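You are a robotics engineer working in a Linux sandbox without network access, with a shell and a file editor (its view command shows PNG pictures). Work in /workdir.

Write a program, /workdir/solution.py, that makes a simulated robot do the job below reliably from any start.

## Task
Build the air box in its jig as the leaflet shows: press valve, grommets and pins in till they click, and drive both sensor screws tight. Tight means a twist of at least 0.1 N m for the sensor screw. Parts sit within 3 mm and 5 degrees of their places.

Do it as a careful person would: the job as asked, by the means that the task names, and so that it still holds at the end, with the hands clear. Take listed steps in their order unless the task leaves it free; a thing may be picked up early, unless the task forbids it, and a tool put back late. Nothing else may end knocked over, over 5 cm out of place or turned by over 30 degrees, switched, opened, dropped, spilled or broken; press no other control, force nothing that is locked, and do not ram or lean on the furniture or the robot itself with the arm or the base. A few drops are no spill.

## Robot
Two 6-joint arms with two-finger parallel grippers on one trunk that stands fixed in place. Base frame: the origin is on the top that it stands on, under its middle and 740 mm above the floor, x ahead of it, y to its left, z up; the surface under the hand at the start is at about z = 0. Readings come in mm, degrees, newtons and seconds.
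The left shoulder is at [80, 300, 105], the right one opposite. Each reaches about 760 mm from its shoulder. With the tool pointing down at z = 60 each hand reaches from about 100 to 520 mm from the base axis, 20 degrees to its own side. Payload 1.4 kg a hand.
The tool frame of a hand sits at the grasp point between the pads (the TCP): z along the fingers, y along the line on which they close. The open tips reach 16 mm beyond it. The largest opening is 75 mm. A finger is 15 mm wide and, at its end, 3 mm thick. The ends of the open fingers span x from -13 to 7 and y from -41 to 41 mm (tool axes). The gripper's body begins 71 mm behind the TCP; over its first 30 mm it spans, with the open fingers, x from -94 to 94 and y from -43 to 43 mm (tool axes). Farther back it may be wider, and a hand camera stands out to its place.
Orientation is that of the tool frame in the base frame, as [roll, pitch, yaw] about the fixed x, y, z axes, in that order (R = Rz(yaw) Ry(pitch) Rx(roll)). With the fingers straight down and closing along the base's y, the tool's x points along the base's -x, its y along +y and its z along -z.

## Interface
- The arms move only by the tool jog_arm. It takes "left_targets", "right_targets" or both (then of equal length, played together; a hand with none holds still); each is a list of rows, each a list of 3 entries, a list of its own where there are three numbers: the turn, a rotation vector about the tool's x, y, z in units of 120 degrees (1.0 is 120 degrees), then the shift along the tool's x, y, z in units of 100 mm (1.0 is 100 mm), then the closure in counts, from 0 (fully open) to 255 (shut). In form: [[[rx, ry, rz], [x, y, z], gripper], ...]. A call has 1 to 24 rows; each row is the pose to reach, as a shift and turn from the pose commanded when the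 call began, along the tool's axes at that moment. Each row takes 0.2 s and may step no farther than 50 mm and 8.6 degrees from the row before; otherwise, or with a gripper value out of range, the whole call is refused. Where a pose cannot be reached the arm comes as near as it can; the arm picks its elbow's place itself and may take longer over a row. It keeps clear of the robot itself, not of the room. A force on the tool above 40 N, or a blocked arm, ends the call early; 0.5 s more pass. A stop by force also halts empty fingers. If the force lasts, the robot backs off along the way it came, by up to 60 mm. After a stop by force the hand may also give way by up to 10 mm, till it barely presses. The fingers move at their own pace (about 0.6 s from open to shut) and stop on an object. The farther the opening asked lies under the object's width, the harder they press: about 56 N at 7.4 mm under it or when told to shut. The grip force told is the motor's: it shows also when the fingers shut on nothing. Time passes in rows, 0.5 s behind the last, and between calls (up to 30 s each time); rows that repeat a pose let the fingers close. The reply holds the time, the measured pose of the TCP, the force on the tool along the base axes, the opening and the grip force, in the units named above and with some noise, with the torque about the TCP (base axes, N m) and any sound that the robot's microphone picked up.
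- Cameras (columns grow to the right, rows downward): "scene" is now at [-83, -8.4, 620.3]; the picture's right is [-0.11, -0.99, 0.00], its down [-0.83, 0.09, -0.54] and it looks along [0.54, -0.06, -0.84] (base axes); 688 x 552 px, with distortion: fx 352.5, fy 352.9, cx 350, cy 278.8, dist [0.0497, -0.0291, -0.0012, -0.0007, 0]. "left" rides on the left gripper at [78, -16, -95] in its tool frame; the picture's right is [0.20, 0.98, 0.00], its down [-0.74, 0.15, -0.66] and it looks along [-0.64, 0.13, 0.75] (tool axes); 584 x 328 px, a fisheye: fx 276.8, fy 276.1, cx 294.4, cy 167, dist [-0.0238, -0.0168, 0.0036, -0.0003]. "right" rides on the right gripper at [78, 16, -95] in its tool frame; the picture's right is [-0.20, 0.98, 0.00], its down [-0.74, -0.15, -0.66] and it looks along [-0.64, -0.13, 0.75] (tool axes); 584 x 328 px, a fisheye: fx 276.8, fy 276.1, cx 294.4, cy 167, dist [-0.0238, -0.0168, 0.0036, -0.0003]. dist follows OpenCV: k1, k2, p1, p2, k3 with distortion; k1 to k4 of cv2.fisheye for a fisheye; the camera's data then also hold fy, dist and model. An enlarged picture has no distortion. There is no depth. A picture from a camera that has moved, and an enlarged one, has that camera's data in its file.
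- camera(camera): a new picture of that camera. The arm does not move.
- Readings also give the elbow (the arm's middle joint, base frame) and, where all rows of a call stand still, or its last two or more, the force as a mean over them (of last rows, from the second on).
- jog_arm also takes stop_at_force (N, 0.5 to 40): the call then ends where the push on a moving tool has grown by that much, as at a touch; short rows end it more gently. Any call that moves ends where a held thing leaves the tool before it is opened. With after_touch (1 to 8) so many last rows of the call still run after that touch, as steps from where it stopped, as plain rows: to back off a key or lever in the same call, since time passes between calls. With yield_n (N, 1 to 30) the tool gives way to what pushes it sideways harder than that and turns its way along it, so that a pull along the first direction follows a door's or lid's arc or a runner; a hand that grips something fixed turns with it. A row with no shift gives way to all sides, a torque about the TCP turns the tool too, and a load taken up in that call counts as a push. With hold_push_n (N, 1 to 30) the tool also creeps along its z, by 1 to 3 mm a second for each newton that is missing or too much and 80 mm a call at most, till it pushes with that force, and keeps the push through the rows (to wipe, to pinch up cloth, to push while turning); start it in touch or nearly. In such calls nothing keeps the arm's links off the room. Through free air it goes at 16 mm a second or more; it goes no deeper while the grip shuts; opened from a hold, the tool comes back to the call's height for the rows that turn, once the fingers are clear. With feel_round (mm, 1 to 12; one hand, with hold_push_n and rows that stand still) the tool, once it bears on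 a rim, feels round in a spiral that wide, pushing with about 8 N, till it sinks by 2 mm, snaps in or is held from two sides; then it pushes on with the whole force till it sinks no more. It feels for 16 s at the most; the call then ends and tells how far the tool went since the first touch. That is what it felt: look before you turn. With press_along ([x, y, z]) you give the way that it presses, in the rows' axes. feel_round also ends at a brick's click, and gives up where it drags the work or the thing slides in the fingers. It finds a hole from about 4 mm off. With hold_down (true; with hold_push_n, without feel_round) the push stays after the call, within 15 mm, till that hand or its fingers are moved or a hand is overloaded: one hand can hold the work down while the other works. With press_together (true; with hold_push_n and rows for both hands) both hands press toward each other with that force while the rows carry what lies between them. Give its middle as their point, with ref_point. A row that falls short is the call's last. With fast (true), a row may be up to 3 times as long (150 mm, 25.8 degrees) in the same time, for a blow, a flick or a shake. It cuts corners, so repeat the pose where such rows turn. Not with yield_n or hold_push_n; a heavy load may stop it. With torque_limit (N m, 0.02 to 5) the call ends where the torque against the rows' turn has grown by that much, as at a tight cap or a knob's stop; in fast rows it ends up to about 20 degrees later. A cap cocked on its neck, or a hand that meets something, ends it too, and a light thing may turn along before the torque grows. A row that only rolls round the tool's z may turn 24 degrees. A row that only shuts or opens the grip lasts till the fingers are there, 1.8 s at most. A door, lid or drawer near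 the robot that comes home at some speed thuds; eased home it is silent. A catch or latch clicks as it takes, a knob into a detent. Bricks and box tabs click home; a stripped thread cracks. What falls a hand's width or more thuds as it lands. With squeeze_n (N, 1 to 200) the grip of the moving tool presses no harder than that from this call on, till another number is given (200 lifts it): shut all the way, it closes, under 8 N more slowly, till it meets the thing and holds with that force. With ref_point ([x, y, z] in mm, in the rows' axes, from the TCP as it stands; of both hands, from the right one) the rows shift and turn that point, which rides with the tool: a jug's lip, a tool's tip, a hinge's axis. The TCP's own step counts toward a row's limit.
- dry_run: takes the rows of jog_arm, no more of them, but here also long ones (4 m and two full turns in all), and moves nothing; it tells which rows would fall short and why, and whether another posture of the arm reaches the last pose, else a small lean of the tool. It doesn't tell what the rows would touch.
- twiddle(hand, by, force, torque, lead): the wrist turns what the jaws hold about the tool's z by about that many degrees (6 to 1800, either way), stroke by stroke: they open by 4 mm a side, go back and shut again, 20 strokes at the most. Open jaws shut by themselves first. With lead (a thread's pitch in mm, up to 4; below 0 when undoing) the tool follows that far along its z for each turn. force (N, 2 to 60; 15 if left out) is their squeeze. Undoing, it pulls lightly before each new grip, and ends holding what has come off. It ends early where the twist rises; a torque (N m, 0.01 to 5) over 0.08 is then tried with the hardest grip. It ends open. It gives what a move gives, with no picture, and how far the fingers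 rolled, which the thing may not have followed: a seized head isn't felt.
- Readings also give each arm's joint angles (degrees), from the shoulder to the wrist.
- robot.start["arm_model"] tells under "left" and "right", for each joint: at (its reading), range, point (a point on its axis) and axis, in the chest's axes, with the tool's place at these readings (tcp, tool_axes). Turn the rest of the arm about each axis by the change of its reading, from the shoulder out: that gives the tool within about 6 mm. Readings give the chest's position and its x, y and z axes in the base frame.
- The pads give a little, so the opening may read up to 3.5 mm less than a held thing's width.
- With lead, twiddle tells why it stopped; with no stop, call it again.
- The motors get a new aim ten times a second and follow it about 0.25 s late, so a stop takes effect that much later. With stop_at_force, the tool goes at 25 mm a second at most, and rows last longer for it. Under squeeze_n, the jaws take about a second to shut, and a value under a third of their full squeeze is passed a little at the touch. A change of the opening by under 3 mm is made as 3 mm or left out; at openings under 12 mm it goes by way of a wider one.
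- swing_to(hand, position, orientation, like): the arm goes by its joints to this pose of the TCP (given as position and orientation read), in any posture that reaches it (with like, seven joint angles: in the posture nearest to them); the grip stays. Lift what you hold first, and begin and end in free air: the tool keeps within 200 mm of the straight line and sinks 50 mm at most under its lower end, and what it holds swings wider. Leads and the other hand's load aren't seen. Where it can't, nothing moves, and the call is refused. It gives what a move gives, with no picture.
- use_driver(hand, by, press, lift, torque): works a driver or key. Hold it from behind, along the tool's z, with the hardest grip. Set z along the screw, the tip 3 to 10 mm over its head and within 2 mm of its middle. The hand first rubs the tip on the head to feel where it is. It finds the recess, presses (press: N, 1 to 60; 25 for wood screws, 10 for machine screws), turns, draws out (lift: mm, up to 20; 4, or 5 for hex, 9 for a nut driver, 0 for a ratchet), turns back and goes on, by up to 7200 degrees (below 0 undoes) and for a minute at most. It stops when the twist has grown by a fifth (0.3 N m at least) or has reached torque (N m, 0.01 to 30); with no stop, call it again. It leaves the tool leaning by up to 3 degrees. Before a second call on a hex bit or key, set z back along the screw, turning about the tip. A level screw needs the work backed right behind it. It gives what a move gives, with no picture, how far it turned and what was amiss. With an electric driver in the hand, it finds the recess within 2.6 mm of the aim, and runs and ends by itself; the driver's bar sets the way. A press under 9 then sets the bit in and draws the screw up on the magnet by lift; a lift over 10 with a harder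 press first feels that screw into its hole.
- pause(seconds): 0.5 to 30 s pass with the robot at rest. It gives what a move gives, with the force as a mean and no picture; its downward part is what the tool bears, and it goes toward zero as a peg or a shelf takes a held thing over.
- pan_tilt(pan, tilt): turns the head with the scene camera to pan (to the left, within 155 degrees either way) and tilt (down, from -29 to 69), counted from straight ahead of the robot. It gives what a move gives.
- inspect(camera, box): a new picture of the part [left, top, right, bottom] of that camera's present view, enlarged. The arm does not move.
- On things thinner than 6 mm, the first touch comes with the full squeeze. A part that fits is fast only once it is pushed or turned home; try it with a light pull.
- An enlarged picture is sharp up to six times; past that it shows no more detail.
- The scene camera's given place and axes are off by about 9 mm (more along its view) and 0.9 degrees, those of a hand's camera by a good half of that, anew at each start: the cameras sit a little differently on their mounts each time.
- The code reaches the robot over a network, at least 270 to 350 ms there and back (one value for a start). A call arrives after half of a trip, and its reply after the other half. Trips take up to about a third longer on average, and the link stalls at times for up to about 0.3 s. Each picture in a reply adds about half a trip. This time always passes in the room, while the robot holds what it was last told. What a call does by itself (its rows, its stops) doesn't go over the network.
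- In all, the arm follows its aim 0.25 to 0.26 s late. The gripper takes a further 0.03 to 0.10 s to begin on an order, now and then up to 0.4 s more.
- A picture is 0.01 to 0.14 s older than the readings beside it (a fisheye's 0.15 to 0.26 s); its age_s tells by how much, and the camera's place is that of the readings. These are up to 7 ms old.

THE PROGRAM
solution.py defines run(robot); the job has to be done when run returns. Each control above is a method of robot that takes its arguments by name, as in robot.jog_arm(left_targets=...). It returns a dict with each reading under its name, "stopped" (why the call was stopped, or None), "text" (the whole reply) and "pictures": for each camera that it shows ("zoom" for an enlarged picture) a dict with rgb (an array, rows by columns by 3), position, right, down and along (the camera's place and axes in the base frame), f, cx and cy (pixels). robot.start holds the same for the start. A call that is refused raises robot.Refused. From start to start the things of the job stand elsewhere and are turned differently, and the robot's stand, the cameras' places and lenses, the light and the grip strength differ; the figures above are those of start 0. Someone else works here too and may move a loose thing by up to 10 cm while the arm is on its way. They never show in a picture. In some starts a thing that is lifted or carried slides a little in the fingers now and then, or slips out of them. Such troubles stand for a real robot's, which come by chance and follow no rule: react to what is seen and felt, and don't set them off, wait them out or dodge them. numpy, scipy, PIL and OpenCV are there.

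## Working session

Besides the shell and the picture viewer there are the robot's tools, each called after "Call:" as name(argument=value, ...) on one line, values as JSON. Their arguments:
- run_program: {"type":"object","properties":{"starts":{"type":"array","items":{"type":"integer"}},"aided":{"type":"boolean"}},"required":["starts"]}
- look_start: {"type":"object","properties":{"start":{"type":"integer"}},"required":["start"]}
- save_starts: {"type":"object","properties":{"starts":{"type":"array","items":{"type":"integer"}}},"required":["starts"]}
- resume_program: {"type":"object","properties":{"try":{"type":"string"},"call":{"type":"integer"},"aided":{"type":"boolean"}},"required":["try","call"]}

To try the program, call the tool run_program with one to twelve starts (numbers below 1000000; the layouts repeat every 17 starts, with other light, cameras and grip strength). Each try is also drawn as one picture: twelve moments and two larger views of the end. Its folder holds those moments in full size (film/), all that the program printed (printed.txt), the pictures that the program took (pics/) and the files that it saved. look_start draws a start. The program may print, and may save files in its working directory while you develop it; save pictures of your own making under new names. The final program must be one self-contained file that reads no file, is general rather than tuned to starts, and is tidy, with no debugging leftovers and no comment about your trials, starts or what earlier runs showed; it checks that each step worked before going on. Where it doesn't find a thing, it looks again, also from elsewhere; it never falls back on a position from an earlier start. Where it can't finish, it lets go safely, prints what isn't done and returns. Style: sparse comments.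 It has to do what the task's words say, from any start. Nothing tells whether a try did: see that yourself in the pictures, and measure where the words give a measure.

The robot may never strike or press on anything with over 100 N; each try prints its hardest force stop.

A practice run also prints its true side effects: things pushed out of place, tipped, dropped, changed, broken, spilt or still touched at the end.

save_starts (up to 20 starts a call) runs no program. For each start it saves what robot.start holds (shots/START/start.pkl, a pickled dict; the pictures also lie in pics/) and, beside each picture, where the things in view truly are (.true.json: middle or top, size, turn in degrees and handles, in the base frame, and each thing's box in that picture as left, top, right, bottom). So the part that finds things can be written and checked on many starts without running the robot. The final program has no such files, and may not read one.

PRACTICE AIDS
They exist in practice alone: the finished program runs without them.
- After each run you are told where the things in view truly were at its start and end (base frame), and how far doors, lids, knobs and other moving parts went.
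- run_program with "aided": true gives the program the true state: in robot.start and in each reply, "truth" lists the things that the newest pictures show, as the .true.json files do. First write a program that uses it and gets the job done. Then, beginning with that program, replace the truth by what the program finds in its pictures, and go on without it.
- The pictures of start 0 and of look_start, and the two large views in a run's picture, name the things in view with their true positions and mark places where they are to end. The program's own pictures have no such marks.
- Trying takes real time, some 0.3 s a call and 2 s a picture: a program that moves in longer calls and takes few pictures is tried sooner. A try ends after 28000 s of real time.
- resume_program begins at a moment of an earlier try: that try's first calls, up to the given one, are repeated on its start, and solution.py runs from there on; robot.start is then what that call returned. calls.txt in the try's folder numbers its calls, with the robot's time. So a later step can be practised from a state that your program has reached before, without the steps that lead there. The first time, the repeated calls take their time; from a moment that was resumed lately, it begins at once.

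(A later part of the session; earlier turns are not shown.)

```bash
cd /workdir && cat src/i_job.py src/e_arm.py
```

```text
# ---------------------------------------------------------------- the job

class Job:
    def __init__(self, robot):
        self.bench = Bench(robot)
        self.hands = [Hand(robot, name, self.bench) for name in ('left', 'right')]
        self.hand, self.tried, self.seated = None, set(), {}

    def steps(self):
        return ([('find the parts', self.take_stock)]
                + [(f'fit the {seat.kind}', partial(self.fit, seat)) for seat in SEATS]
                + [('tighten a screw', partial(self.tighten, seat)) for seat in SEATS if seat.kind == 'screw'])

    def persist(self, step, tries=8):
        """Does a step, starting afresh with a look at the bench whenever it goes wrong; tells whether it got done."""
        for attempt in range(tries):
            try:
                if attempt:
                    self.recover()
                    self.bench.survey()
                step()
                return True
            except Exception as setback:
                print('Setback:', setback)
                if isinstance(setback, Lost):
                    self.forget(setback.part)
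        return False

    def forget(self, part):
        self.seated = {seat: p for seat, p in self.seated.items() if p is not part}
        self.bench.things = [t for t in self.bench.things if t is not part]
        self.bench.fitted = list(self.seated.values())

    def recover(self):
        """Puts down what is held and takes both arms away."""
        for hand in self.hands:
            if hand.held:
                self.put_away(hand)
            hand.park()

    def finish(self):
        """Leaves the hands empty and clear, whatever else went wrong."""
        for hand in self.hands:
            for _ in range(3):
                with suppress(Exception):
                    if hand.held:
                        self.put_away(hand)
            for _ in range(3):
                with suppress(Exception):
                    hand.park()

    def put_away(self, hand):
        part = hand.held
        hand.rise(15)
        hand.look()
        ground, grips = self.bench.ground(part), Grips([(inv(hand.grip), hand.grip_width, 0.)], GRIPS[part.kind].angles)
        places = [(cost, T) for cost, T, _, _ in self.spots(part)]
        places += [(10, shifted(resting(part.kind, rz(yaw) @ part.T[:3, :3]), T[:3, 3] * (1, 1, 0)))
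                   for _, T in places[::8] for yaw in (0, 45, -45, 90, -90)]
        if not places:
            raise Setback('no bare place on the bench')
        hand.set_down(min(places, key=lambda p: p[0] + norm(between(part.T, p[1])) / 200
                          + grip_costs(hand, part.kind, p[1], ground, grips=grips, slack=3).min())[1])

    def use(self, hand):
        """Clears the bench for this hand; tells whether it was ready for work."""
        self.hand = hand
        for other in self.hands:
            if other is not hand:
                other.park()
        if hand.calibrated:
            return True
        hand.calibrate()
        return False

    def best_hand(self, option):
        """The hand with the cheapest (cost, plan), made ready, and its plan."""
        while True:
            (cost, plan), hand = min(((option(h), h) for h in self.hands), key=lambda o: o[0][0] + (o[1] is not self.hand))
            if not np.isfinite(cost):
                raise Setback('neither hand can get there')
            if self.use(hand):
                return hand, plan

    def watch(self, part, shunned=()):
        hand, q = self.best_hand(lambda h: h.vantage(part, shunned))
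        hand.travel(q, 30)
        return hand

    def gauge(self, part, home):
        """How far a part is off its place, as a nudge; it is lost if it is seen there from neither of two sides."""
        shunned = []
        for _ in range(2):
            hand = self.watch(part, shunned)
            if hand.gauge(part, home):
                return between(home, part.T)
            shunned.append(hand.camera()[0][:3, 3])
        raise Lost(part)

    def take_stock(self):
        self.recover()
        self.bench.survey()
        for screw in self.bench.loose('screw'):
            self.watch(screw).see_part(screw)

    def sweep(self, where):
        """Looks with the hands for missing parts, at the chosen ones of the points that are not plainly bare."""
        points = SPOTS[::3, ::3][~self.bench.mat[::3, ::3]]
        points = points[(points[:, 0] > 30) & (norm(np.abs(points[:, :2]) - (60, 300), axis=1) < 560)]
        points[:, 2] = self.bench.ground().height(points) + 6
        points = points[where(points) & (points[:, 2] < 30)]
        for hand in sorted(self.hands, key=lambda h: -h.side * self.bench.one('jig').T[1, 3]):
            if len(points) > 6 and any(map(self.bench.missing, SMALL)):
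                self.use(hand)
                points = hand.sweep(points)

    def home(self, seat):
        return self.bench.one(seat.host).T @ pose(seat.at)

    def goals(self, seat):
        """Ways into a seat: straight, and for parts with a long shank also a little tilted."""
        home, tip = self.home(seat), pose((0, 0, SHAPES[seat.kind].corners[:, 2].min()))
        tilts = [rot(rz(a) @ (6, 0, 0)) for a in range(0, 360, 45) if seat.kind in ('pin', 'screw')]
        return [(0, home, seat.push, seat.lift)] + [(9, home @ tip @ pose(R=R) @ inv(tip), seat.push, seat.lift) for R in tilts]

    def finished_box(self):
        """What is yet to stand in the jig."""
        things = {'jig': self.bench.one('jig')}
        for seat in SEATS:
            things[seat.kind] = Thing(SHAPES[seat.kind], things[seat.host].T @ pose(seat.at), seat.kind)
        return [things[kind] for kind in (*LARGE, 'sensor')]

    def stops(self, part):
        ground, large = self.bench.ground(part, extra=self.finished_box()), part.kind in LARGE
        spots = free_spots(ground, self.bench.mat, 58 if large else part.shape.radius, self.hands,
                           self.bench.one('jig').T[:2, 3], 24 if large else 7)
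        return [(release, rest) for release, rest in stops_for(part.kind, spots)
                if ground.height(points := apply(rest, part.shape.points), 2).max() < 1 and self.bench.on_table(points).all()]

    def plan(self, part, goals, slack):
        return cheapest_way(self.hands, part.kind, part.T, goals, self.stops(part), self.bench.ground(part), self.hand, slack)

    def fetch(self, parts, goals):
        """Takes up the part that is easiest to bring to one of the goals; gives the hand and that goal's pose."""
        slack = 2.5
        for _ in range(14):
            ways = [(way, part) for part in parts if (way := self.plan(part, goals(), slack))]
            if not ways and slack > 8:
                break
            if not ways:
                slack *= 2
                continue
            (_, ((hand, k, T), *later)), part = min(ways, key=lambda w: w[0][0])
            if self.use(hand):
                blame = np.exp(-.1 * (np.arange(len(hand.handicap[part.kind])) - k) ** 2)
                hand.handicap[part.kind] += 3 * blame
                with suppress(Cramped):
                    hand.pick(part, k, slack + 1)
                    hand.handicap[part.kind] -= 3 * blame
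                if hand.held and not later:
                    return hand, T
                if hand.held:
                    hand.set_down(T)
                    hand.see_part(part)
                    parts = [part]
        raise Setback(f'no way to move the {parts[0].kind}')

    def in_the_way(self):
        """The small parts that lie on the jig, or so near that the box would bar the way to them."""
        jig, box = self.bench.one('jig'), self.finished_box()
        for part in self.bench.loose(*SMALL):
            beside = np.abs(apply(inv(jig.T), part.middle)[:2]) - (148, 88)
            if np.all(beside < 8):
                yield part
            elif np.all(beside < 120):
                now, then = (min(grip_costs(hand, part.kind, part.T, ground, slack=2.5).min() for hand in self.hands)
                             for ground in (self.bench.ground(part), self.bench.ground(part, extra=box)))
                if then > now + 3:
                    yield part

    def make_room(self):
        self.sweep(lambda points: np.all(np.abs(apply(inv(self.bench.one('jig').T), points)[:, :2]) < (190, 130), 1))
        for part in list(self.in_the_way()):
            hand, T = self.fetch([part], partial(self.spots, part))
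            hand.set_down(T)
            hand.see_part(part)

    def spots(self, part):
        return [(4 * (not np.allclose(release, rest)), release, 0, 30) for release, rest in self.stops(part)]

    def candidates(self, kind):
        """The loose parts of a kind, searched for if none is known."""
        if not self.bench.loose(kind):
            self.recover()
            self.bench.survey()
        if not self.bench.loose(kind) and kind in SMALL:
            self.sweep(lambda points: points[:, 0] < 660)
        if not self.bench.loose(kind):
            self.bench.mat[:] = False
            raise Setback(f'no {kind} is to be seen')
        return self.bench.loose(kind)

    def occupant(self, seat):
        """The part that an earlier attempt has left in a seat, if any."""
        part = Thing(SHAPES[seat.kind], self.home(seat), seat.kind)
        near = [t for t in self.bench.loose(seat.kind) if norm(t.middle - part.middle) < 25]
        if seat not in self.tried or not (near or self.bench.missing(seat.kind)):
            return None
        before = self.bench.things
        self.bench.things = [t for t in before if t not in near] + [part]
        try:
            self.gauge(part, part.T)
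            return part
        except Lost:
            self.bench.things = before
            return near[0] if near else None

    def fit(self, seat):
        if seat in self.seated:
            return
        if seat.host != 'jig' and not self.bench.all(seat.host):
            raise Setback(f'the {seat.host} is missing')
        if seat.kind == 'housing' and seat not in self.tried:
            self.make_room()
        part = self.occupant(seat)
        for attempt in range(4):
            clicked = False
            if attempt or not part:
                hand, goal = self.fetch([part] if part else self.candidates(seat.kind), partial(self.goals, seat))
                part = hand.held
                self.tried.add(seat)
                clicked = hand.insert(self.bench.one(seat.host), seat, goal)
            elif norm(between(self.home(seat), part.T)[:2]) > 6:
                continue
            if self.secure(part, seat, clicked):
                self.seated[seat] = part
                return self.bench.fitted.append(part)
        raise Setback(f'the {seat.kind} is not home')

    def secure(self, part, seat, clicked):
        """Presses on a part's top unless it is home or lies askew; tells whether it is home."""
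        for force in (28, 36, 44, 0):
            home = self.home(seat)
            if seat.kind == 'filter' and home[:3, 0] @ part.T[:3, 0] < 0:
                home = home @ pose(R=rz(180))
            off = self.gauge(part, home)
            high = off[2] + norm(off[3:5]) * DEG * part.shape.radius / 2 * (seat.kind not in HEADS)
            if norm(off[:2]) > 3 or norm(off[3:5]) > 12 or abs(off[5]) > 4 and seat.kind not in HEADS:
                return False
            if high < 1.5 and (clicked or seat.push < 20 or force != 28):
                part.T = pose(part.T[:3, 3] - off[2] * UP, rz(off[5]) @ home[:3, :3])
                part.cov = spread((.7, .7, .3, .15, .15, .4))
                return True
            if force:
                force = force if seat.push else force / 3
                hand, _ = self.best_hand(lambda h: h.touch_for(part, force))
                clicked |= hand.push_down(part, force, max(off[2], 0))
        return False

    def tighten(self, seat):
        """Turns a screw down with the fingers, checking now and then that it sinks."""
        self.fit(seat)
        screw, cover, hole = self.seated[seat], self.bench.one('cover'), seat.at[:2]
        height, push, tight = seat.at[2] - FLANGE, 5, False
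        for _ in range(14):
            before, height = height, self.gauge(screw, cover.T @ pose((*hole, FLANGE)))[2]
            if tight and height < 1:
                return
            if height > 6 and before - height < .3:
                push = min(push + 2, 12)
            foot, ground = apply(cover.T, (*hole, FLANGE)), self.bench.ground(screw)
            hand, tools = self.best_hand(lambda h: widest_stroke(h, foot, ground))
            turn = 500 if height > 6 else 900 if height > 3.5 else 360 * height + 500
            tight = hand.turn_screw(cover, hole, tools, max(height, 0), math.ceil(turn / (4 * len(tools) - 10)), push)
        raise Setback('the screw does not get tight')


def run(robot):
    job = Job(robot)
    steps = job.steps()
    while steps and job.persist(steps[0][1]):
        del steps[0]
    job.finish()
    print('Not done:', ', '.join(name for name, _ in steps)) if steps else print('The air box is built.')
# ---------------------------------------------------------------- the arms

LOW, HIGH = np.array([-148, -88, 2, -88, -88, -118.]), np.array([148, 118, 175, 88, 88, 118.])
FOREARM, TOOL = np.array([-60, 0, 245.]), np.array([44, 0, 166.3])
STIFFNESS = np.array([80, 80, 80, 10, 10, 10.])
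FRICTION = np.array([.4, 1, .8, .7, .55, .5])
PLAY = np.array([.14, .05, .02, .05, .05, .05])
OPEN = 75.
SUBSETS = [used for n in range(1, 7) for used in itertools.combinations(range(6), n)]


def hinge(axis, angles, offset):
    """Poses that are shifted by offset and then turned about one of their axes."""
    T = np.zeros(np.shape(angles) + (4, 4))
    i, j = (axis + 1) % 3, (axis + 2) % 3
    T[..., axis, axis] = T[..., 3, 3] = 1
    T[..., i, i] = T[..., j, j] = np.cos(angles * DEG)
    T[..., j, i] = np.sin(angles * DEG)
    T[..., i, j] = -T[..., j, i]
    T[..., :3, 3] = offset
    return T


def links(side, q):
    """The frames at the six joints and at the tool, for any number of joint vectors."""
    a, b, c, d, e, f = np.moveaxis(np.asarray(q, float), -1, 0)
    steps = [hinge(2, a, (60, 300 * side, 105.1)), hinge(1, b, (20, 0, 0)), hinge(1, c, (0, 0, 264)),
             hinge(1, d, FOREARM), hinge(0, -e, (0, 0, 74)), hinge(2, f, (0, 0, 0)), pose(TOOL)]
    return list(itertools.accumulate(steps, np.matmul))


def solve(side, T):
    """Joint angles for any number of tool poses; nan where out of reach."""
    R = T[..., :3, :3]
    wrist = T[..., :3, 3] - R @ TOOL - (60, 300 * side, 105.1)
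    a = np.arctan2(wrist[..., 1], wrist[..., 0])
    cos, sin = np.cos(a)[..., None], np.sin(a)[..., None]
    ahead, across = cos * R[..., 0, :] + sin * R[..., 1, :], cos * R[..., 1, :] - sin * R[..., 0, :]
    e = np.arcsin(np.clip(across[..., 2], -1, 1))
    f = np.arctan2(across[..., 0], across[..., 1])
    pitch = np.arctan2(ahead[..., 2], R[..., 2, 2])
    r = np.hypot(wrist[..., 0], wrist[..., 1]) - 20 - 74 * np.sin(pitch)
< truncated lines 329-330 >
...orm(FOREARM)
    k = (r * r + z * z - 264 ** 2 - length ** 2) / (2 * 264 * length)
    bend = np.arccos(np.where(np.abs(k) < 1, k, np.nan))
    b = np.arctan2(r, z) - np.arctan2(length * np.sin(bend), 264 + length * k)
    c = bend - math.atan2(FOREARM[0], FOREARM[2])
    return wrap(np.stack([a, b, c, pitch - b - c, e, f], -1) / DEG)


def leeway(q):
    """How far the joints are from their stops and the elbow from being straight."""
    room = np.minimum(np.minimum(q - LOW, HIGH - q).min(-1), np.minimum(q[..., 2] - 26, 82 - np.abs(q[..., 4])))
    return np.nan_to_num(room, nan=-99.)


def jacobian(frames, point):
    """The nudge of a point on the tool for a degree at each joint."""
    axes = np.stack([sign * F[..., :3, k] for F, k, sign in zip(frames, (2, 1, 1, 1, 0, 2), (1, 1, 1, 1, -1, 1))], -2)
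    arms = np.stack([point - F[..., :3, 3] for F in frames[:6]], -2)
    return np.swapaxes(np.concatenate([np.cross(axes, arms) * DEG, axes], -1), -1, -2)


def wind_up(frames, force, point):
    """How much farther the joints must be sent for a point of the tool to push with this force."""
    return force @ jacobian(frames, point)[..., :3, :] / (1000 * DEG * DEG * STIFFNESS)


def carried(lever):
    """Turns a nudge about one point into the same nudge about a point this far off."""
    M = np.eye(6)
    M[:3, 3:] = np.cross(np.eye(3), lever).T * DEG
    return M


def holding_torques(frames):
    masses = [(1.5, 2, (0, 0, 0)), (1., 2, FOREARM / 2), (.45, 3, (0, 0, 10)), (.4, 5, (0, 0, 35)), (.9, 6, (-25, 0, -95))]
    torques = np.zeros(6)
    for k, (mass, link, point) in enumerate(masses):
        point = (frames[1][:3, 3] + frames[2][:3, 3]) / 2 if k == 0 else apply(frames[link], point)
        torques[:k + 2] -= (9.81e-3 * mass / DEG * jacobian(frames, point)[2])[:k + 2]
    return torques


def tool_pose(reply, name):
    return pose(reply[name + '_position'], Rotation.from_euler('xyz', reply[name + '_orientation'], degrees=True).as_matrix())


def rows_for(moves, openings):
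    """Rows for the robot, with turns that go on past half a turn without a jump."""
    rows, turn = [], np.zeros(3)
    for move, opening in zip(moves, openings):
        v = rotvec(move)
        turn = min(v, v - 360 * unit(v), key=lambda x: norm(x - turn))
        rows.append([(turn / 120).tolist(), (move[:3, 3] / 100).tolist(), round(255 * (1 - np.clip(opening / OPEN, 0, 1)))])
    return rows


def camera_pose(picture):
    axes = np.column_stack([picture['right'], picture['down'], picture['along']])
    return pose(picture['position'], Rotation.from_matrix(axes).as_matrix())


class Setback(Exception):
    """A step failed in a way that a new look may mend."""


class Stopped(Setback):
    """A move ended early."""


class Arm:
    """One arm: its readings, a filter for where it truly is, and moves that allow for its soft joints.

    The filter holds joint offsets, give under the arm's weight, a nudge of the base, a nudge of the tool
    in its own axes, and what is left over near the present posture.
    """
    OFFSETS, GIVE, BASE, MOUNT, LOCAL = slice(0, 6), slice(6, 10), slice(10, 16), slice(16, 22), slice(22, 28)
    LEFT_OVER = np.array([.7, .7, .7, .15, .15, .15])

    def __init__(self, robot, name):
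        self.robot, self.name, self.side = robot, name, 1 if name == 'left' else -1
        self.x = np.zeros(28)
        self.x[self.GIVE] = .06, .03, .22, .3
        self.P = np.diag(np.square(np.r_[.7, .5, .5, 2, 2.5, 2.5, .06, .06, .15, .2, 7, 7, 2, .4, .6, .7,
                                         1.2, .6, 1.2, .5, .5, .5, self.LEFT_OVER]))
        self.lens = robot.start['pictures'][name]
        self.eye = self.given_eye = inv(tool_pose(robot.start, name)) @ camera_pose(self.lens)
        self.q, self.way = None, np.zeros(6)
        self.drag, self.drag_cov = np.c_[np.zeros(6), FRICTION], np.array([np.diag([.25, .2]) ** 2] * 6)
        self.held, self.calibrated, self.in_step = None, False, False
        self.opening, self.sounds, self.refused = OPEN, '', []
        self.read(robot.start)
        self.aim = self.q.copy()

    def read(self, reply):
        j = reply[self.name + '_joint angles']
        self.track(np.array([-self.side * j[0], j[1], j[3], j[4], self.side * (j[5] - 90), -self.side * j[6]]),
                   tool_pose(reply, self.name))
        self.width, self.twist = reply[self.name + '_width'], reply[self.name + '_moment'][2]

    def track(self, q, T):
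        """Takes the joint readings q, made finer by the tool's pose as read."""
        frames = links(self.side, q)
        J = jacobian(frames, T[:3, 3]) / np.array([[.1]] * 3 + [[.05]] * 3)
        q = q + np.linalg.solve(J.T @ J + 400 * np.eye(6), J.T @ (between(frames[-1], T) / ([.1] * 3 + [.05] * 3)))
        if self.q is not None:
            self.way = np.clip(self.way + (q - self.q) / .15, -1, 1)
            keep = np.ones(28)
            keep[self.LOCAL] = math.exp(-norm((q - self.q) * [2, 2, 2, 1, 1, .5]) / 120)
            self.x *= keep
            self.P *= np.outer(keep, keep)
            self.P[self.LOCAL, self.LOCAL] += np.diag(self.LEFT_OVER ** 2 * (1 - keep[-1] ** 2))
        self.q = q

    def model(self, q, way=0.):
        """The true tool pose at these readings, and how it changes with the filter's state."""
        torques = holding_torques(links(self.side, q))[1:5]
        frames = links(self.side, q + self.x[self.OFFSETS] + np.r_[0, self.x[self.GIVE] * torques, 0] - PLAY * way)
        foot = pose(frames[0][:3, 3])
        T = nudged(foot, self.x[self.BASE]) @ inv(foot) @ frames[-1] @ nudged(np.eye(4), self.x[self.MOUNT])
        J = jacobian(frames, frames[-1][:3, 3])
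        return nudged(T, self.x[self.LOCAL]), np.hstack(
            [J, J[:, 1:5] * torques, carried(T[:3, 3] - foot[:3, 3]), np.kron(np.eye(2), T[:3, :3]), np.eye(6)])

    @property
    def T(self):
        return self.model(self.q, self.way)[0]

    @property
    def offsets(self):
        """About what must be added to the readings to give the joints' true angles."""
        return self.x[self.OFFSETS] + np.r_[0, self.x[self.GIVE] * (5, 4, .3, 0), 0]

    @property
    def ends(self):
        """What must go before and after a pose of the nominal arm to give the true one."""
        foot = pose((60, 300 * self.side, 105))
        return nudged(foot, self.x[self.BASE]) @ inv(foot), nudged(np.eye(4), self.x[self.MOUNT])

    def frames(self, q):
        """Nearly the true frames of the joints and the tool, for any number of readings."""
        base, mount = self.ends
        *frames, tool = links(self.side, q + self.offsets)
        return [base @ frame for frame in frames] + [base @ tool @ mount]

    def reach(self, T):
        """Nearly the readings for any number of true tool poses."""
        base, mount = self.ends
        return solve(self.side, inv(base) @ T @ inv(mount)) - self.offsets

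    def joints(self, T, way=0.):
        """The readings at which the tool is truly at T."""
        q = rough = self.reach(T)
        for _ in range(3):
            if not np.isnan(q).any():
                q = q + rough - self.reach(self.model(q, way)[0])
        return q

    def camera(self):
        """The camera's pose, its covariance, and how it changes with the filter's state."""
        T, J = self.model(self.q, self.way)
        J = carried(T[:3, :3] @ self.eye[:3, 3]) @ J
        return T @ self.eye, J @ self.P @ J.T, J

    def picture(self, centre, radius=math.inf):
        """A view from the hand's camera that takes in a ball, or as much round its middle as there is."""
        p, size = apply(inv(self.camera()[0]), centre), np.array(self.lens['rgb'].shape[1::-1])
        half = np.clip(self.lens['f'] * radius / norm(p), size[0] / 12, size[1] / 2)
        middle = (self.lens['cx'], self.lens['cy']) + self.lens['f'] * angle(p, UP) * DEG * unit(p[:2])
        middle = np.clip(middle, half + (50, 0), size - half - (50, 0))
        zoom = self.robot.inspect(camera=self.name, box=np.r_[middle - half, middle + half].tolist())['pictures']['zoom']
        T = camera_pose(zoom) @ inv(self.given_eye)
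        if norm(between(links(self.side, self.q)[-1], T)) > .4:
            self.track(solve(self.side, T), T)
        T, cov, _ = self.camera()
        view = View(zoom, T)
        view.cov = cov
        return view

    def learn(self, seen, cov):
        """Takes in a camera pose that was fitted with camera() as its prior."""
        T, prior, J = self.camera()
        gain = self.P @ J.T @ np.linalg.inv(prior)
        self.x += gain @ between(T, seen)
        self.P += gain @ (cov - prior) @ gain.T

    def call(self, control, **arguments):
        try:
            reply = getattr(self.robot, control)(**arguments)
        except self.robot.Refused as refusal:
            self.aim, self.in_step = self.q.copy(), False
            raise Stopped(str(refusal)) from None
        self.read(reply)
        self.sounds += ''.join(line for line in reply['text'].splitlines() if line.startswith('heard'))
        if reply['stopped'] or 'out of reach' in reply['text']:
            self.aim, self.in_step = self.q.copy(), False
            self.drag_cov[:, 0, 0] += 1
            raise Stopped(reply['stopped'] or 'out of reach')

    def play(self, aims, openings=None):
        """Sends the joints through these aims, one for each row, with more rows where a step is too long."""
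        self.fall_in()
        rows, last = [], self.aim
        for aim, opening in zip(aims, openings or [self.opening] * len(aims)):
            aim = np.clip(aim, LOW + .3, HIGH - .3)
            for n in itertools.count(1):
                path = np.linspace(last, aim, n + 1)
                poses = links(self.side, path)[-1]
                if all(norm(d[:3]) < 46 and norm(d[3:]) < 8.3 for d in map(between, poses, poses[1:])):
                    break
            rows += [(q, T, opening) for q, T in zip(path[1:], poses[1:])]
            last = aim
        for first in range(0, len(rows), 24):
            path, poses, widths = zip(*rows[first:first + 24])
            targets = rows_for(inv(links(self.side, self.aim)[-1]) @ np.array(poses), widths)
            self.aim, self.opening = path[-1], widths[-1]
            self.call('jog_arm', **{self.name + '_targets': targets})

    def check(self, path, opening):
        """Asks whether the robot's own guard lets these postures pass, and remembers the first that it doesn't."""
        self.fall_in()
        rows = rows_for(inv(links(self.side, self.aim)[-1]) @ links(self.side, path)[-1], [opening] * len(path))
        short = re.search(r'row (\d+): the arm would meet', self.robot.dry_run(**{self.name + '_targets': rows})['text'])
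        if short:
            self.refused.append(path[int(short[1]) - 1])
            raise Setback('the arm would meet the robot')

    def fall_in(self):
        """After a stop the motors' aim is not known; a move to a pose given outright sets it again."""
        if not self.in_step:
            T = links(self.side, self.q)[-1]
            self.aim, self.in_step, self.drag[:, 0] = self.q.copy(), True, 0
            with suppress(Stopped):
                self.call('swing_to', hand=self.name, position=T[:3, 3].tolist(),
                          orientation=Rotation.from_matrix(T[:3, :3]).as_euler('xyz', degrees=True).tolist())

    def fingers(self, opening):
        self.play([self.aim], [opening])

    def lag(self, way):
        """How far the aim must lead each joint for it to move this way."""
        return self.drag[:, 0] + way * self.drag[:, 1]

    def steer(self, path, rest=2, free=True, push=0., opening=None):
        """Follows joint readings, a row for each, then rests. Without a push, it ends with the joints at ease."""
        before, path = self.q, np.array(path)
        if np.isnan(path).any():
            raise Stopped('out of reach')
        steps = np.diff(np.vstack([before, path]), axis=0)
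        ways, way = [], np.zeros(6)
        for step in steps[::-1]:
            way = np.where(np.abs(step) > .03, np.sign(step), way)
            ways.insert(0, way)
        for k in range(1, len(ways)):
            ways[k] = np.where(ways[k] == 0, ways[k - 1], ways[k])
        aims = list(path + [self.lag(way) for way in ways] + push)
        last = aims[-1]
        aims += [last] * rest + ([] if np.any(push) else [path[-1] + self.lag(0)])
        self.play(aims, None if opening is None else [opening] * len(aims))
        travel = np.abs(steps).sum(0)
        self.drag_cov += np.minimum(travel.max() / 25, 1) * np.diag([.2, .06]) ** 2 + np.diag([.04, .02]) ** 2
        for j in np.nonzero(ways[-1] * free)[0]:
            h = np.array([1, ways[-1][j]])
            gain = self.drag_cov[j] @ h / (h @ self.drag_cov[j] @ h + (.08 + .01 * min(travel.max(), 15)) ** 2)
            self.drag[j] += gain * np.clip(last[j] - self.q[j] - h @ self.drag[j], -1, 1)
            self.drag_cov[j] -= np.outer(gain, h @ self.drag_cov[j])
            self.way[j] = ways[-1][j]

    def line(self, T, step=12., **options):
        """A straight move of the tool, from where it is."""
        start, d = self.T, between(self.T, T)
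        n = math.ceil(max(norm(d[:3]) / step, norm(d[3:]) / 6, 1))
        way = np.clip((self.joints(T) - self.q) / .15 + self.way, -1, 1)
        path = np.array([self.joints(nudged(start, d * k / n), way) for k in range(1, n + 1)])
        self.steer(np.where(np.abs(path - self.q).max(0) < .12, self.q, path), **options)

    def settle(self, T, point=(1, 0, 12), weights=None, within=.5, tries=5):
        """Brings a point of the tool to its place at T with as few joints as will do; gives what it is still off by.

        A joint cannot slide by less than a few tenths of a degree, so it backs off and comes again.
        """
        weights = np.diag([1, 1, 1, .25, .25, .25]) if weights is None else weights
        for attempt in range(tries + 1):
            here = self.T @ pose(point)
            d = weights @ between(here, T @ pose(point))
            if attempt == tries or norm(d) < within:
                return norm(d)
            J = weights @ jacobian(self.frames(self.q), here[:3, 3])
            options = []
            for used in map(list, SUBSETS):
                step = np.zeros(6)
                step[used] = np.linalg.solve(J[:, used].T @ J[:, used] + .01 * np.eye(len(used)), J[:, used].T @ d)
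                options.append((norm(np.r_[J @ step - d, .13 * J[:, used].ravel()]) + .02 * len(used), step, used))
            _, step, used = min(options, key=lambda o: o[0])
            way = np.zeros(6)
            way[used] = np.where(np.abs(step) > .45, np.sign(step), np.where(self.way < 0, -1, 1))[used]
            goal = self.q + step + PLAY * (way - self.way) * np.abs(way)
            back = np.where((goal - self.q) * way > .45, self.q, goal - .55 * way)
            self.steer([back] * 2 * bool(np.any(back != self.q)) + [goal])
```

```bash
cd /workdir && cat src/c_models.py dev/h.py lg.sh mk.sh solution.py
```

```text
# ---------------------------------------------------------------- the parts

PLATES, LARGE = ('jig', 'rack', 'stand'), ('housing', 'filter', 'cover')
SMALL = ('sensor', 'grommet', 'valve', 'pin', 'screw')
COUNTS = dict(housing=1, filter=1, cover=1, sensor=1, grommet=3, valve=1, pin=4, screw=2)
EARS = [(-124, 0), (124, 38), (124, -38)]
LUGS = list(itertools.product((-60, 60), (-80, 80)))
BOSS = (-40, -14.6)
SCREW_HOLES = [(-53, 0), (-5, 0)]
SOCKET = (-32, 0)
RACK_HOLES = {'grommet': [(-90, 26), (-28, 26), (34, 26)], 'valve': [(90, 26)],
              'pin': [(x, -30) for x in (-75, -25, 25, 75)]}
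STAND_HOLES = {'sensor': [(-55, 30)], 'screw': [(-70, -32), (-25, -32)]}
TOPS = dict(housing=(0, 0, 4.4), filter=(0, 0, 57), cover=(-6, 0, 65), sensor=(0, 0, 23.7), grommet=(0, 0, 11.5),
            valve=(0, 0, 11), pin=(0, 0, 13), screw=(0, 0, 4.1))
FLANGE = 68.4

# The leaflet's steps: where a part ends on its host, how deep it goes in, how high it may stay once it has found its
# way, from how far aside it does, from how high it comes, and the push in N.
Seat = namedtuple('Seat', 'kind host at depth stop mouth lift push')
SEATS = [Seat('housing', 'jig', (0, 0, 12), 16, 2.5, 2.5, 28, 0),
         Seat('valve', 'housing', (*BOSS, 12), 7.2, 6.3, 1.6, 20, 30),
         *[Seat('grommet', 'housing', (*ear, 55), 11, 7.5, 1.7, 23, 30) for ear in EARS],
         Seat('filter', 'housing', (0, 0, 25.5), 30, 4, 2.3, 52, 0),
         Seat('cover', 'housing', (0, 0, 63), 7, 2.8, 2, 24, 0),
         *[Seat('pin', 'cover', (*lug, 13), 16, 12, 2.1, 26, 30) for lug in LUGS],
         Seat('sensor', 'cover', (*SOCKET, 65), 23.7, 18, 1.5, 32, 14),
         *[Seat('screw', 'cover', (*hole, 75.4), 7, 4.3, 1.6, 15, 0) for hole in SCREW_HOLES]]
BORES = {'grommet': 10.3, 'valve': 7.3, 'pin': 4.3, 'sensor': 7.3, 'screw': 2.7}


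def plate(x, y, top, inset, bolt, holes=()):
    s = Shape(2)
    s.box(-x, x, -y, y, 0, top)
    for a, b in itertools.product((-1, 1), repeat=2):
        for radius in (bolt, bolt / 2):
            s.ring((a * (x - inset), b * (y - inset), top), radius)
    for kind in holes:
        for hole in holes[kind]:
            s.ring((*hole, top), BORES[kind])
    return s


def jig_shape():
    s = plate(148.6, 88.6, 12, 8.6, 4)
    section = np.array([[0, 12], [12, 12], [12, 28], [4, 28], [0, 23]])
    blocks = [(turn, 61, x, 17) for turn in (0, 180) for x in (-53, 53)] + [(90, 91, 0, 18), (270, 91, 0, 18)]
    for turn, out, x, half in blocks:
        s.prism(*[np.c_[np.full(5, x + end), section + [out, 0]] @ rz(turn).T for end in (-half, half)])
    for ear in EARS:
        s.lathe((*ear, 0), [(13, 12), (13, 54)])
    return s


def stand_shape():
    s = plate(100, 55, 18, 7, 3, STAND_HOLES)
    s.lathe((60, 0, 0), [(11, 18), (11, 60)])
    s.block(38, 82, -22, 22, 60, 118, 12)  # the screwdriver's handle
    return s


def housing_shape():
    s = Shape(2)
    for x, y, z, r in ((98, 67.6, 69.5, 10), (98, 67.6, 51, 10), (95, 64, 69.5, 9), (95, 64, 55.5, 9),
                       (86, 56, 55.5, 6), (86, 56, 4.4, 6), (89.5, 61, 0, 10)):
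        s.loop(outline(-x, x, -y, y, z, r))
    for xi, yi, x, y, low, high in ((95, 64, 98, 67.6, 51, 69.5), (86, 56, 89.5, 61, 0, 55.5), (86, 56, 95, 64, 51, 55.5)):
        for a in (-1, 1):
            s.block(*sorted((a * xi, a * x)), 3 - y, y - 3, low, high)
            s.block(3 - x, x - 3, *sorted((a * yi, a * y)), low, high)
    s.block(-86, 86, -56, 56, 0, 4.4)
    for x, y in EARS:
        s.lathe((x, y, 0), [(17, 43), (17, 55)])
        s.ring((x, y, 55), 10)
        s.block(*sorted((.72 * x, .9 * x)), y - 10, y + 10, 43, 54)
    for lug in LUGS:
        s.lathe((*lug, 0), [(11, 58), (11, 70)])
        s.ring((*lug, 70), 4.9)
    s.lathe((*BOSS, 0), [(12, 4.4), (12, 12)])
    s.ring((*BOSS, 12), 7.3)
    s.lathe((0, 0, 29), [(19, 61), (19, 94)], rx(-90))
    s.ring((0, 94, 29), 15.7, rx(-90))
    return s


def filter_shape():
    s = Shape(2)
    s.box(-93, 93, -63, 63, 32, 38, 8.5)
    s.box(-83.5, 83.5, -52.5, 52.5, 0, 32)
    s.box(-25, 25, -6, 6, 38, 57)
    for a in (-1, 1):
        s.loop(outline(-77.4, 77.4, 5 * a, 50 * a, 38))
    return s


def cover_shape():
    s = Shape(2)
    s.box(-98, 98, -68, 68, 7, 11, 12.5)
    s.block(-93, 93, -63, 63, 0, 7, 8)
    s.solid(outline(-93, 93, -63, 63, 11, 8, 1), outline(-74, 74, -44, 44, 39, 8, 1))
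    s.loop(outline(-93, 93, -63, 63, 11, 8))
    for lug in LUGS:
        s.lathe((*lug, 0), [(11, 7), (11, 13)])
        s.ring((*lug, 13), 5.1)
    s.box(-63, 5, -18, 18, 39, 65)
    s.block(5, 28, -18, 18, 39, 56)
    s.loop(outline(SOCKET[0] - 7.5, SOCKET[0] + 7.5, -7.2, 7.2, 65))
    for hole in SCREW_HOLES:
        s.ring((*hole, 65), 2.9)
    s.lathe((54, 0, 0), [(22, 39), (22, 79)])
    s.ring((54, 0, 79), 17.6)
    return s


def sensor_shape():
    s = Shape(.8)
    s.box(-29, 35, -11, 11, 0, 3.4)
    for x, y in SCREW_HOLES:
        s.ring((x - SOCKET[0], y, 3.4), 3.6)
    shoulder, top = outline(-11.6, 11.6, -11, 11, 21.7, 2, 1), outline(-9.6, 9.6, -9, 9, 23.7, .1, 1)
    s.prism(shoulder - [0, 0, 17.3], shoulder)
    s.solid(shoulder, top)
    s.loop(top[::2])
    s.box(-6.1, 6.1, -23.5, -11, 9, 20.6)
    s.box(-6.9, 6.9, -6, 6, -23.7, 0)
    return s


def turned(profile, rings=None, bore=0):
    s = Shape(.8)
    s.lathe((0, 0, 0), profile, rings=rings)
    if bore:
        s.ring((0, 0, profile[-1][1]), bore)
    return s


def pole_shape():
    s = Shape(20)
    s.lathe((0, 0, 0), [(55, 0), (55, 16), (44, 16), (44, 60), (26, 60), (26, 160)])
    return s


def base_shape():
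    s = Shape(2)
    for radius, low, high in ((40, 0, 60), (52, 60, 140)):
        s.block(-radius, radius, -radius, radius, low, high, .58 * radius)
    for a in (-1, 1):
        s.edge((35.5 * a, -90, 2), (35.5 * a, -35, 2))
        for y in (-90, -50):
            s.ring((20 * a, y, 2), 2.7)
    s.edge((-25, -100, 2), (25, -100, 2))
    return s


SHAPES = {name: shape.done() for name, shape in dict(
    jig=jig_shape(), rack=plate(115, 55, 18, 7, 3, RACK_HOLES), stand=stand_shape(), pole=pole_shape(), base=base_shape(),
    housing=housing_shape(), filter=filter_shape(), cover=cover_shape(), sensor=sensor_shape(),
    valve=turned([(5.8, -7.2), (7, -6), (7, 0), (11, 0), (11, 9.6), (9.5, 11)], (0, 2, 3, 4, 5)),
    grommet=turned([(8.6, -11), (10, -9.6), (10, 0), (14.5, 0), (14.5, 10), (9, 10), (9, 11.5)], (0, 3, 4, 6), 3.1),
    pin=turned([(2.6, -16), (4, -14.6), (4, 0), (8, 0), (8, 11.8), (6.8, 13)], (0, 2, 3, 5)),
    screw=turned([(1.9, -14), (2.9, -13), (2.9, 0), (5.4, 0), (5.4, 3), (4.3, 4.1)], (0, 2, 3, 5))).items()}

# ---------------------------------------------------------------- the hand

# Sections of a finger as (z, back, front, thickness), from its tip up.
FINGER = np.array([[15.5, -4, 6.5, 2.8], [12, -7.5, 6.6, 3.3], [-12.3, -29, 7, 7.3], [-39, -55, 10, 16],
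                   [-60, -94, 12, 25]])


def fingers_shape(width):
    s = Shape(1)
    for side in (-1, 1):
        def place(points):
            return (np.array(points, float) + [0, width / 2, 0]) * [1, side, 1]

        sections = [place(outline(back, front, 0, thick, z)) for z, back, front, thick in FINGER]
        for low, high in zip(sections, sections[1:]):
            s.solid(low, high)
        for ends in (((6.6, 2.9, 14), (6.7, 7.25, -12.3)), ((6.5, .8, 15), (6.5, 2.2, 15)),
                     ((5.5, 0, 14.7), (-3.5, 0, 14.2)), ((-6.8, 0, 12.1), (-16.8, 0, 1.5))):
            s.edge(*place(ends))
    s.block(-94, 14, -75, 75, -95, -60)
    return s.done()
"""dev harness: logging, overlays, checkpoints"""
from lay import *
import os,time,gzip,traceback,resource
T0=time.time(); R_=[None]
def fm(x):
    if isinstance(x,np.ndarray): return '['+' '.join(f'{v:.1f}' for v in x.ravel())+']'
    if isinstance(x,(float,np.floating)): return f'{x:.2f}'
    return str(x)
def log(*a):
    with open('log.txt','a') as f: print(f'{R_[0].n if R_[0] else 0:4d}',*map(fm,a),file=f)
def things_of(r):
    t=r.get('truth',[]); return t.get('things',[]) if isinstance(t,dict) else t
class Rec:
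    def __init__(s,robot): s.robot=robot; s.start=robot.start; s.Refused=robot.Refused; s.n=0; s.last=robot.start; s.truth=[]; s.t=0; R_[0]=s
    def __getattr__(s,n):
        def f(**k):
            s.n+=1
            if time.time()-T0>LIMIT[0]: raise KeyboardInterrupt('time cap')
            r=getattr(s.robot,n)(**k); s.last=r; s.t=r.get('time_s',s.t)
            if n in('inspect','camera'): s.truth=things_of(r)
            return r
        return f
def tr(part,T=None):
    """truth minus belief"""
    T=part.T if T is None else T; m=apply(T,part.shape.middle)
    c=[t for t in R_[0].truth if NAMES.get(t['name'])==part.kind]
    if not c: return ''
    t=min(c,key=lambda t:norm(np.array(t['centre'])-m))
    tilt=angle(T[:3,2],UP)
    yaw='' if part.kind in HEADS else f" dyaw {wrap(t['yaw']-heading(T[:3,0])):.0f}"
    return f"TRUE-est {fm(np.array(t['centre'])-m)} tilt {t['tilt']}/{tilt:.0f}{yaw}"
def snap(hand,view,tag):
    os.makedirs('ov',exist_ok=True); o=hand.around()
    cv2.imwrite(f'ov/{view.n:04d}_{tag}.jpg',overlay(view,[t for t in hand.bench.things if t.kind in SHAPES and t.kind not in('pole','base')]+o[-1:],o,1.4)[...,::-1],[1,85])
def around(cls,name,before=None,after=None):
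    f=getattr(cls,name)
    def g(self,*a,**k):
        x=before(self,*a,**k) if before else None
        try: r=f(self,*a,**k)
        except Exception as e:
            if after: after(self,e,x,*a,**k)
            raise
        if after: after(self,r,x,*a,**k)
        return r
    setattr(cls,name,g)
def instrument(robot):
    ok=lambda r: not isinstance(r,Exception)
    around(Hand,'locate',lambda s,v,*a: s.camera()[0],lambda s,r,T,v,o,*a: ok(r) and log('      locate',s.name[0],between(T,v.T),*[f'{x.kind[:3]}{v.support(x,o)[0]:.2f}' for x in r]))
    def pic(s,v,x,*a):
        if not ok(v): return
        v.n=robot.n; s._v=v; os.makedirs('st',exist_ok=True)
        d={k:getattr(s,k) for k in ('name','x','P','q','way','eye','given_eye','grip','taken','grip_width','width','grey')}
        B=s.bench
        pickle.dump(dict(arm=d,held=B.things.index(s.held) if s.held else None,things=[(t.kind,t.T,t.cov,t in B.fitted) for t in B.things],truth=robot.truth,pic=dict(f=v.f,cx=v.c[0]+.5,cy=v.c[1]+.5)),open(f'st/{v.n:04d}.pkl','wb'))
    around(Arm,'picture',None,pic)
    around(Hand,'look',None,lambda s,r,x,*a: ok(r) and not a and snap(s,r,s.name[0]+'_look'))
    def seen(s,r,T,p):
        log('    see',p.kind,r if not ok(r) or not r else '',between(T,p.T),'sup',s._v.support(p,s.around())[0],tr(p)); snap(s,s._v,s.name[0]+'_see')
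    around(Hand,'see_part',lambda s,p:p.T,seen)
    def gauged(s,r,x,p,home):
        log('    gauge',p.kind,r,between(home,p.T),'sup',s._v.support(p,s.around())[0],tr(p)); snap(s,s._v,s.name[0]+'_gauge')
    around(Hand,'gauge',None,gauged)
    around(Hand,'see_grip',lambda s,v:s.grip,lambda s,r,G,v: (log('    grip',between(G,s.grip),'sup',s._v.support(s.held,s.around())[0] if s.held else r,'w',s.width,tr(s.held,s.T@s.grip) if s.held else ''),s._v is not v and snap(s,s._v,s.name[0]+'_grip')))
    around(Arm,'settle',None,lambda s,r,x,*a,**k: log('      settle',r))
    around(Hand,'find_eye',None,lambda s,r,x,v: log('      eye',r,between(s.given_eye,s.eye)))
    around(Hand,'calibrate',lambda s: log('  calibrate',s.name))
    around(Hand,'sweep',lambda s,p: log('  sweep',s.name,len(p),[k for k in SMALL if s.bench.missing(k)]))
    around(Hand,'pick',lambda s,p,k,sl: log('  pick',s.name,p.kind,'k',k,'at',p.middle,'tilt',round(angle(p.T[:3,2],UP)),*['slack',sl]*(sl>4)),lambda s,r,x,p,k,sl: not s.held and log('  pick ->',r,'w',s.width))
    around(Hand,'way_in',None,lambda s,r,x,p,tool,w: ok(r) and log('    way_in lean',round(angle(tool[:3,2],-UP)),'aside',norm(r[0][:3,3]-tool[:3,3]),'spare',r[1]-w))
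    around(Hand,'shut',None,lambda s,r,x: log('    shut',s.width))
    around(Hand,'set_down',lambda s,T: log('  set_down',T[:3,3],'tilt',round(angle(T[:3,2],UP))))
    around(Hand,'insert',lambda s,h,seat,g: log('  insert',seat.kind,'tilt',round(angle(g[:3,2],UP))))
    def now(s,tool,tip):
        keep=robot.truth; robot.truth=things_of(robot.last) or keep
        out=[apply(s.T,tip)-apply(tool,tip),between(tool,s.T)[3:],s.sounds.replace('heard: ',' '),tr(s.held,s.T@s.grip) if s.held else '']; robot.truth=keep
        return out
    around(Hand,'feel_way',lambda s,tool,seat,i,d: log('  feel_way',d,'ray',tool[:3,:3]@unit(PAD-s.eye[:3,3]),'lean',round(angle(tool[:3,2],-UP))),lambda s,r,*a: log('  feel_way ->',r,s.clicked))
    around(Hand,'tap',None,lambda s,r,x,tool,tip,d,u: log('    tap',*now(s,tool,tip)))
    around(Hand,'stir',None,lambda s,r,x,tool,tip,*a: log('    stir',*now(s,tool,tip)))
    around(Hand,'press',None,lambda s,r,x,tool,tip,most: log('    press',most,r,*now(s,tool,tip)))
    around(Hunch,'felt',None,lambda s,r,x,off,stop: log('   felt',off,'P',r,'err',s.weights@s.errors))
    around(Hand,'push_down',lambda s,p,f,h: log('  push_down',s.name,p.kind,f,h))
    around(Hand,'turn_screw',lambda s,c,h,t,height,n,push: log('  turn_screw',s.name,'h',height,'strokes',n,'window',4*len(t),'push',push),lambda s,r,*a: log('  turn_screw ->',r))
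    around(Hand,'stroke',None,lambda s,r,*a: log('      stroke w',s.width,'M',s.twist))
    around(Job,'plan',lambda *a: time.process_time(),lambda s,r,t,p,g,sl: log('      plan',p.kind,p.middle,f'{time.process_time()-t:.1f}s',*([r[0]]+[f"{a.name[0]}{angle(GRIPS[p.kind].poses[k][:3,2],-UP):.0f}" for a,k,T in r[1]] if r and ok(r) else [r])))
    def surveyed(s,r,x):
        log('  survey',r or '',*[f'MISSING {k}' for k in (*PLATES,*LARGE,*SMALL) if s.missing(k)])
        full=robot.truth
        for t in s.loose(*LARGE,*SMALL):
            robot.truth=s._truth; d=tr(t)
            c=[u for u in s._truth if NAMES.get(u['name'])==t.kind]
            if not c or min(norm(np.array(u['centre'])-t.middle) for u in c)>3: log('    found',t.kind,t.middle,d)
    around(Bench,'survey',None,surveyed)
    around(Bench,'find_table',lambda s,m: setattr(s,'_truth',robot.truth))
    def called(s,r,x,*a,**k):
        ex=[l for l in robot.last['text'].splitlines() if not l.startswith(('left_','right_','time_s','chest','head','truth','left joints','right joints'))]
        if ex or not ok(r): log('    TEXT',str(ex[:3])[:200],r or '')
    around(Arm,'call',None,called)
    around(Job,'recover',lambda s: log('  recover'))
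    import builtins; p=builtins.print
    def pr(*a,**k):
        if 'file' not in k:
            log('!!',*a)
            if sys.exc_info()[1]: log('   at',*[f.name for f in traceback.extract_tb(sys.exc_info()[2]) if f.name!='g']); isinstance(sys.exc_info()[1],Setback) or log('CRASH',traceback.format_exc()[-900:])
        p(*a,**k)
    builtins.print=pr

import glob as G
def rundir(run): return f'/workdir/runs/{run}' if isinstance(run,str) else sorted(G.glob(f'/workdir/runs/*_start{run}'))[-1]
def picfile(run,n):
    run=rundir(run); calls=[int(l.split()[0]) for l in open(run+'/calls.txt') if 'inspect' in l]
    files=sorted(G.glob(run+'/pics/*_zoom.png'),key=lambda f:int(os.path.basename(f).split('_')[0]))
    return files[calls.index(n)-len(calls)]
def restore(run,n):
    file=picfile(run,n); run=rundir(run)
    d=pickle.load(open(f'{run}/st/{n:04d}.pkl','rb'))
    class R: start=pickle.load(open('/workdir/shots/0/start.pkl','rb'))
    job=Job(R); b=job.bench; b.things=[]
    for k,T,c,f in d['things']:
        t=Thing(SHAPES[k],T,k); t.cov=c; b.things.append(t)
        if f: b.fitted.append(t)
    h=job.hands[d['arm']['name']=='right']; h.__dict__.update(d['arm']); h.held=b.things[d['held']] if d['held'] is not None else None
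    p=d['pic']; p['rgb']=cv2.imread(file)[...,::-1].copy()
    def picture(*a):
        v=View(p,None); v.T,v.cov,_=h.camera(); h._v=v; return v
    h.picture=picture; R_[0]=R; R.truth=d['truth']; R.n=n; h.job=job
    return h,picture()

class _P(pickle.Pickler):
    def persistent_id(s,o):
        if isinstance(o,Rec): return 'robot'
        if isinstance(o,Shape):
            for k,v in SHAPES.items():
                if v is o: return k
        if isinstance(o,View): return 'none'
def checkpoint(robot,job,i):
    os.makedirs('cp',exist_ok=True)
    for t in job.bench.things: t.relief=None
    with gzip.open(f'cp/{i}.pkl','wb',1) as f: _P(f).dump((job,robot.n))
def load(robot,path):
    class U(pickle.Unpickler):
        def persistent_load(s,k): return robot if k=='robot' else None if k=='none' else SHAPES[k]
    return U(gzip.open(path)).load()
def verdict(robot):
    T=things_of(robot.inspect(camera='scene',box=[0,0,688,552]))
    s=int(os.getcwd().split('start')[-1].split('_')[0]); dx,dy=SHIFT[s%17]
    for t in T:
        if t['name'] in NAMES: log('END',NAMES[t['name']],np.array(t['centre'])-(335+dx,-100+dy,0),t['yaw'],t['tilt'],t['foot_top_z'])
def mosaic(robot,job):
    if not robot.start.get('truth'): return
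    s=int(os.getcwd().split('start')[-1].split('_')[0]); f=f'/workdir/mos/{s}.pkl'
    if any(int(os.path.basename(g)[:-4])%17==s%17 for g in G.glob('/workdir/mos/*.pkl')): return
    job.recover(); tiles=[]; T=[]
    for b in [[0,0,688,552]]+[[x,y,x+120,y+96] for x in np.linspace(0,568,6).tolist() for y in (182,274,365,456)]:
        r=robot.inspect(camera='scene',box=b); p=dict(r['pictures']['zoom']); p['rgb']=cv2.imencode('.png',p['rgb'])[1]; tiles.append((b,p)); T+=things_of(r)
    pickle.dump(dict(start=robot.start,truth=T,tiles=tiles),open(f,'wb'))
def main(robot,cp=None,last=99,skip=()):
    robot=Rec(robot); first=0
    if cp: job,robot.n=load(robot,cp); first=int(os.path.basename(cp)[:-4])
    else: job=Job(robot)
    instrument(robot)
    try:
        for i,(name,step) in list(enumerate(job.steps()))[first:last+1]:
            if i in skip: continue
            if i==0: mosaic(robot,job)
            checkpoint(robot,job,i)
            log('STEP',i,name,f'robot {robot.t:.0f}s real {time.time()-T0:.0f}s cpu {time.process_time():.0f}s mem {resource.getrusage(0).ru_maxrss//1024}')
            if not job.persist(step,TRIES[0]): log('GAVE UP',name); break
        else: checkpoint(robot,job,i+1); log('STEP',i+1,'end',f'robot {robot.t:.0f}s real {time.time()-T0:.0f}s cpu {time.process_time():.0f}s')
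        if last==99: job.finish()
        verdict(robot)
    except BaseException: log('CRASH',traceback.format_exc()[-1500:])
TRIES=[3]; LIMIT=[5400]
#!/bin/bash
# lg.sh START [depth 0..3] [from call] [to call]
d=$(ls -d /workdir/runs/*_start$1 | tail -1); [ -d /workdir/runs/$1 ] && d=/workdir/runs/$1
awk -v D=${2:-1} -v a=${3:-0} -v b=${4:-99999} '{n=substr($0,1,4)+0; if (substr($0,1,4)!~/^ *[0-9]+$/) {if(last>=a&&last<=b)print; next}; last=n; r=substr($0,6); match(r,/^ */); if (RLENGTH<=2*D && n>=a && n<=b) print}' $d/log.txt | cut -c1-190
#!/bin/bash
# mk.sh [RUN STEP [LAST]] : writes the dev solution.py; prints the call to resume at
cd /workdir
if [ -n "$1" ] && [ "$1" != - ]; then d=$(ls -d runs/$(printf %03d $((10#$1)))_*); cp="'/workdir/$d/cp/$2.pkl'"; echo $d; grep "STEP $2 " $d/log.txt; else cp=None; fi
cat > solution.py <<F
import os, sys
os.environ['OPENBLAS_NUM_THREADS'] = os.environ['OMP_NUM_THREADS'] = '1'
sys.path.insert(0, '/workdir/dev')
import h
def run(robot):
    h.main(robot, $cp, ${3:-99})
F
import os, sys
os.environ['OPENBLAS_NUM_THREADS'] = os.environ['OMP_NUM_THREADS'] = '1'
sys.path.insert(0, '/workdir/dev')
import h
def run(robot):
    s = int(os.getcwd().split('start')[-1].split('_')[0]); h.LIMIT[0] = 3300
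    if s in (136, 138, 139, 143, 146): h.main(robot, None, 11, (2, 3, 4, 5, 6))
    else: h.main(robot, None, 99, (2, 3, 4, 5, 6, 8, 9, 10, 11))
```

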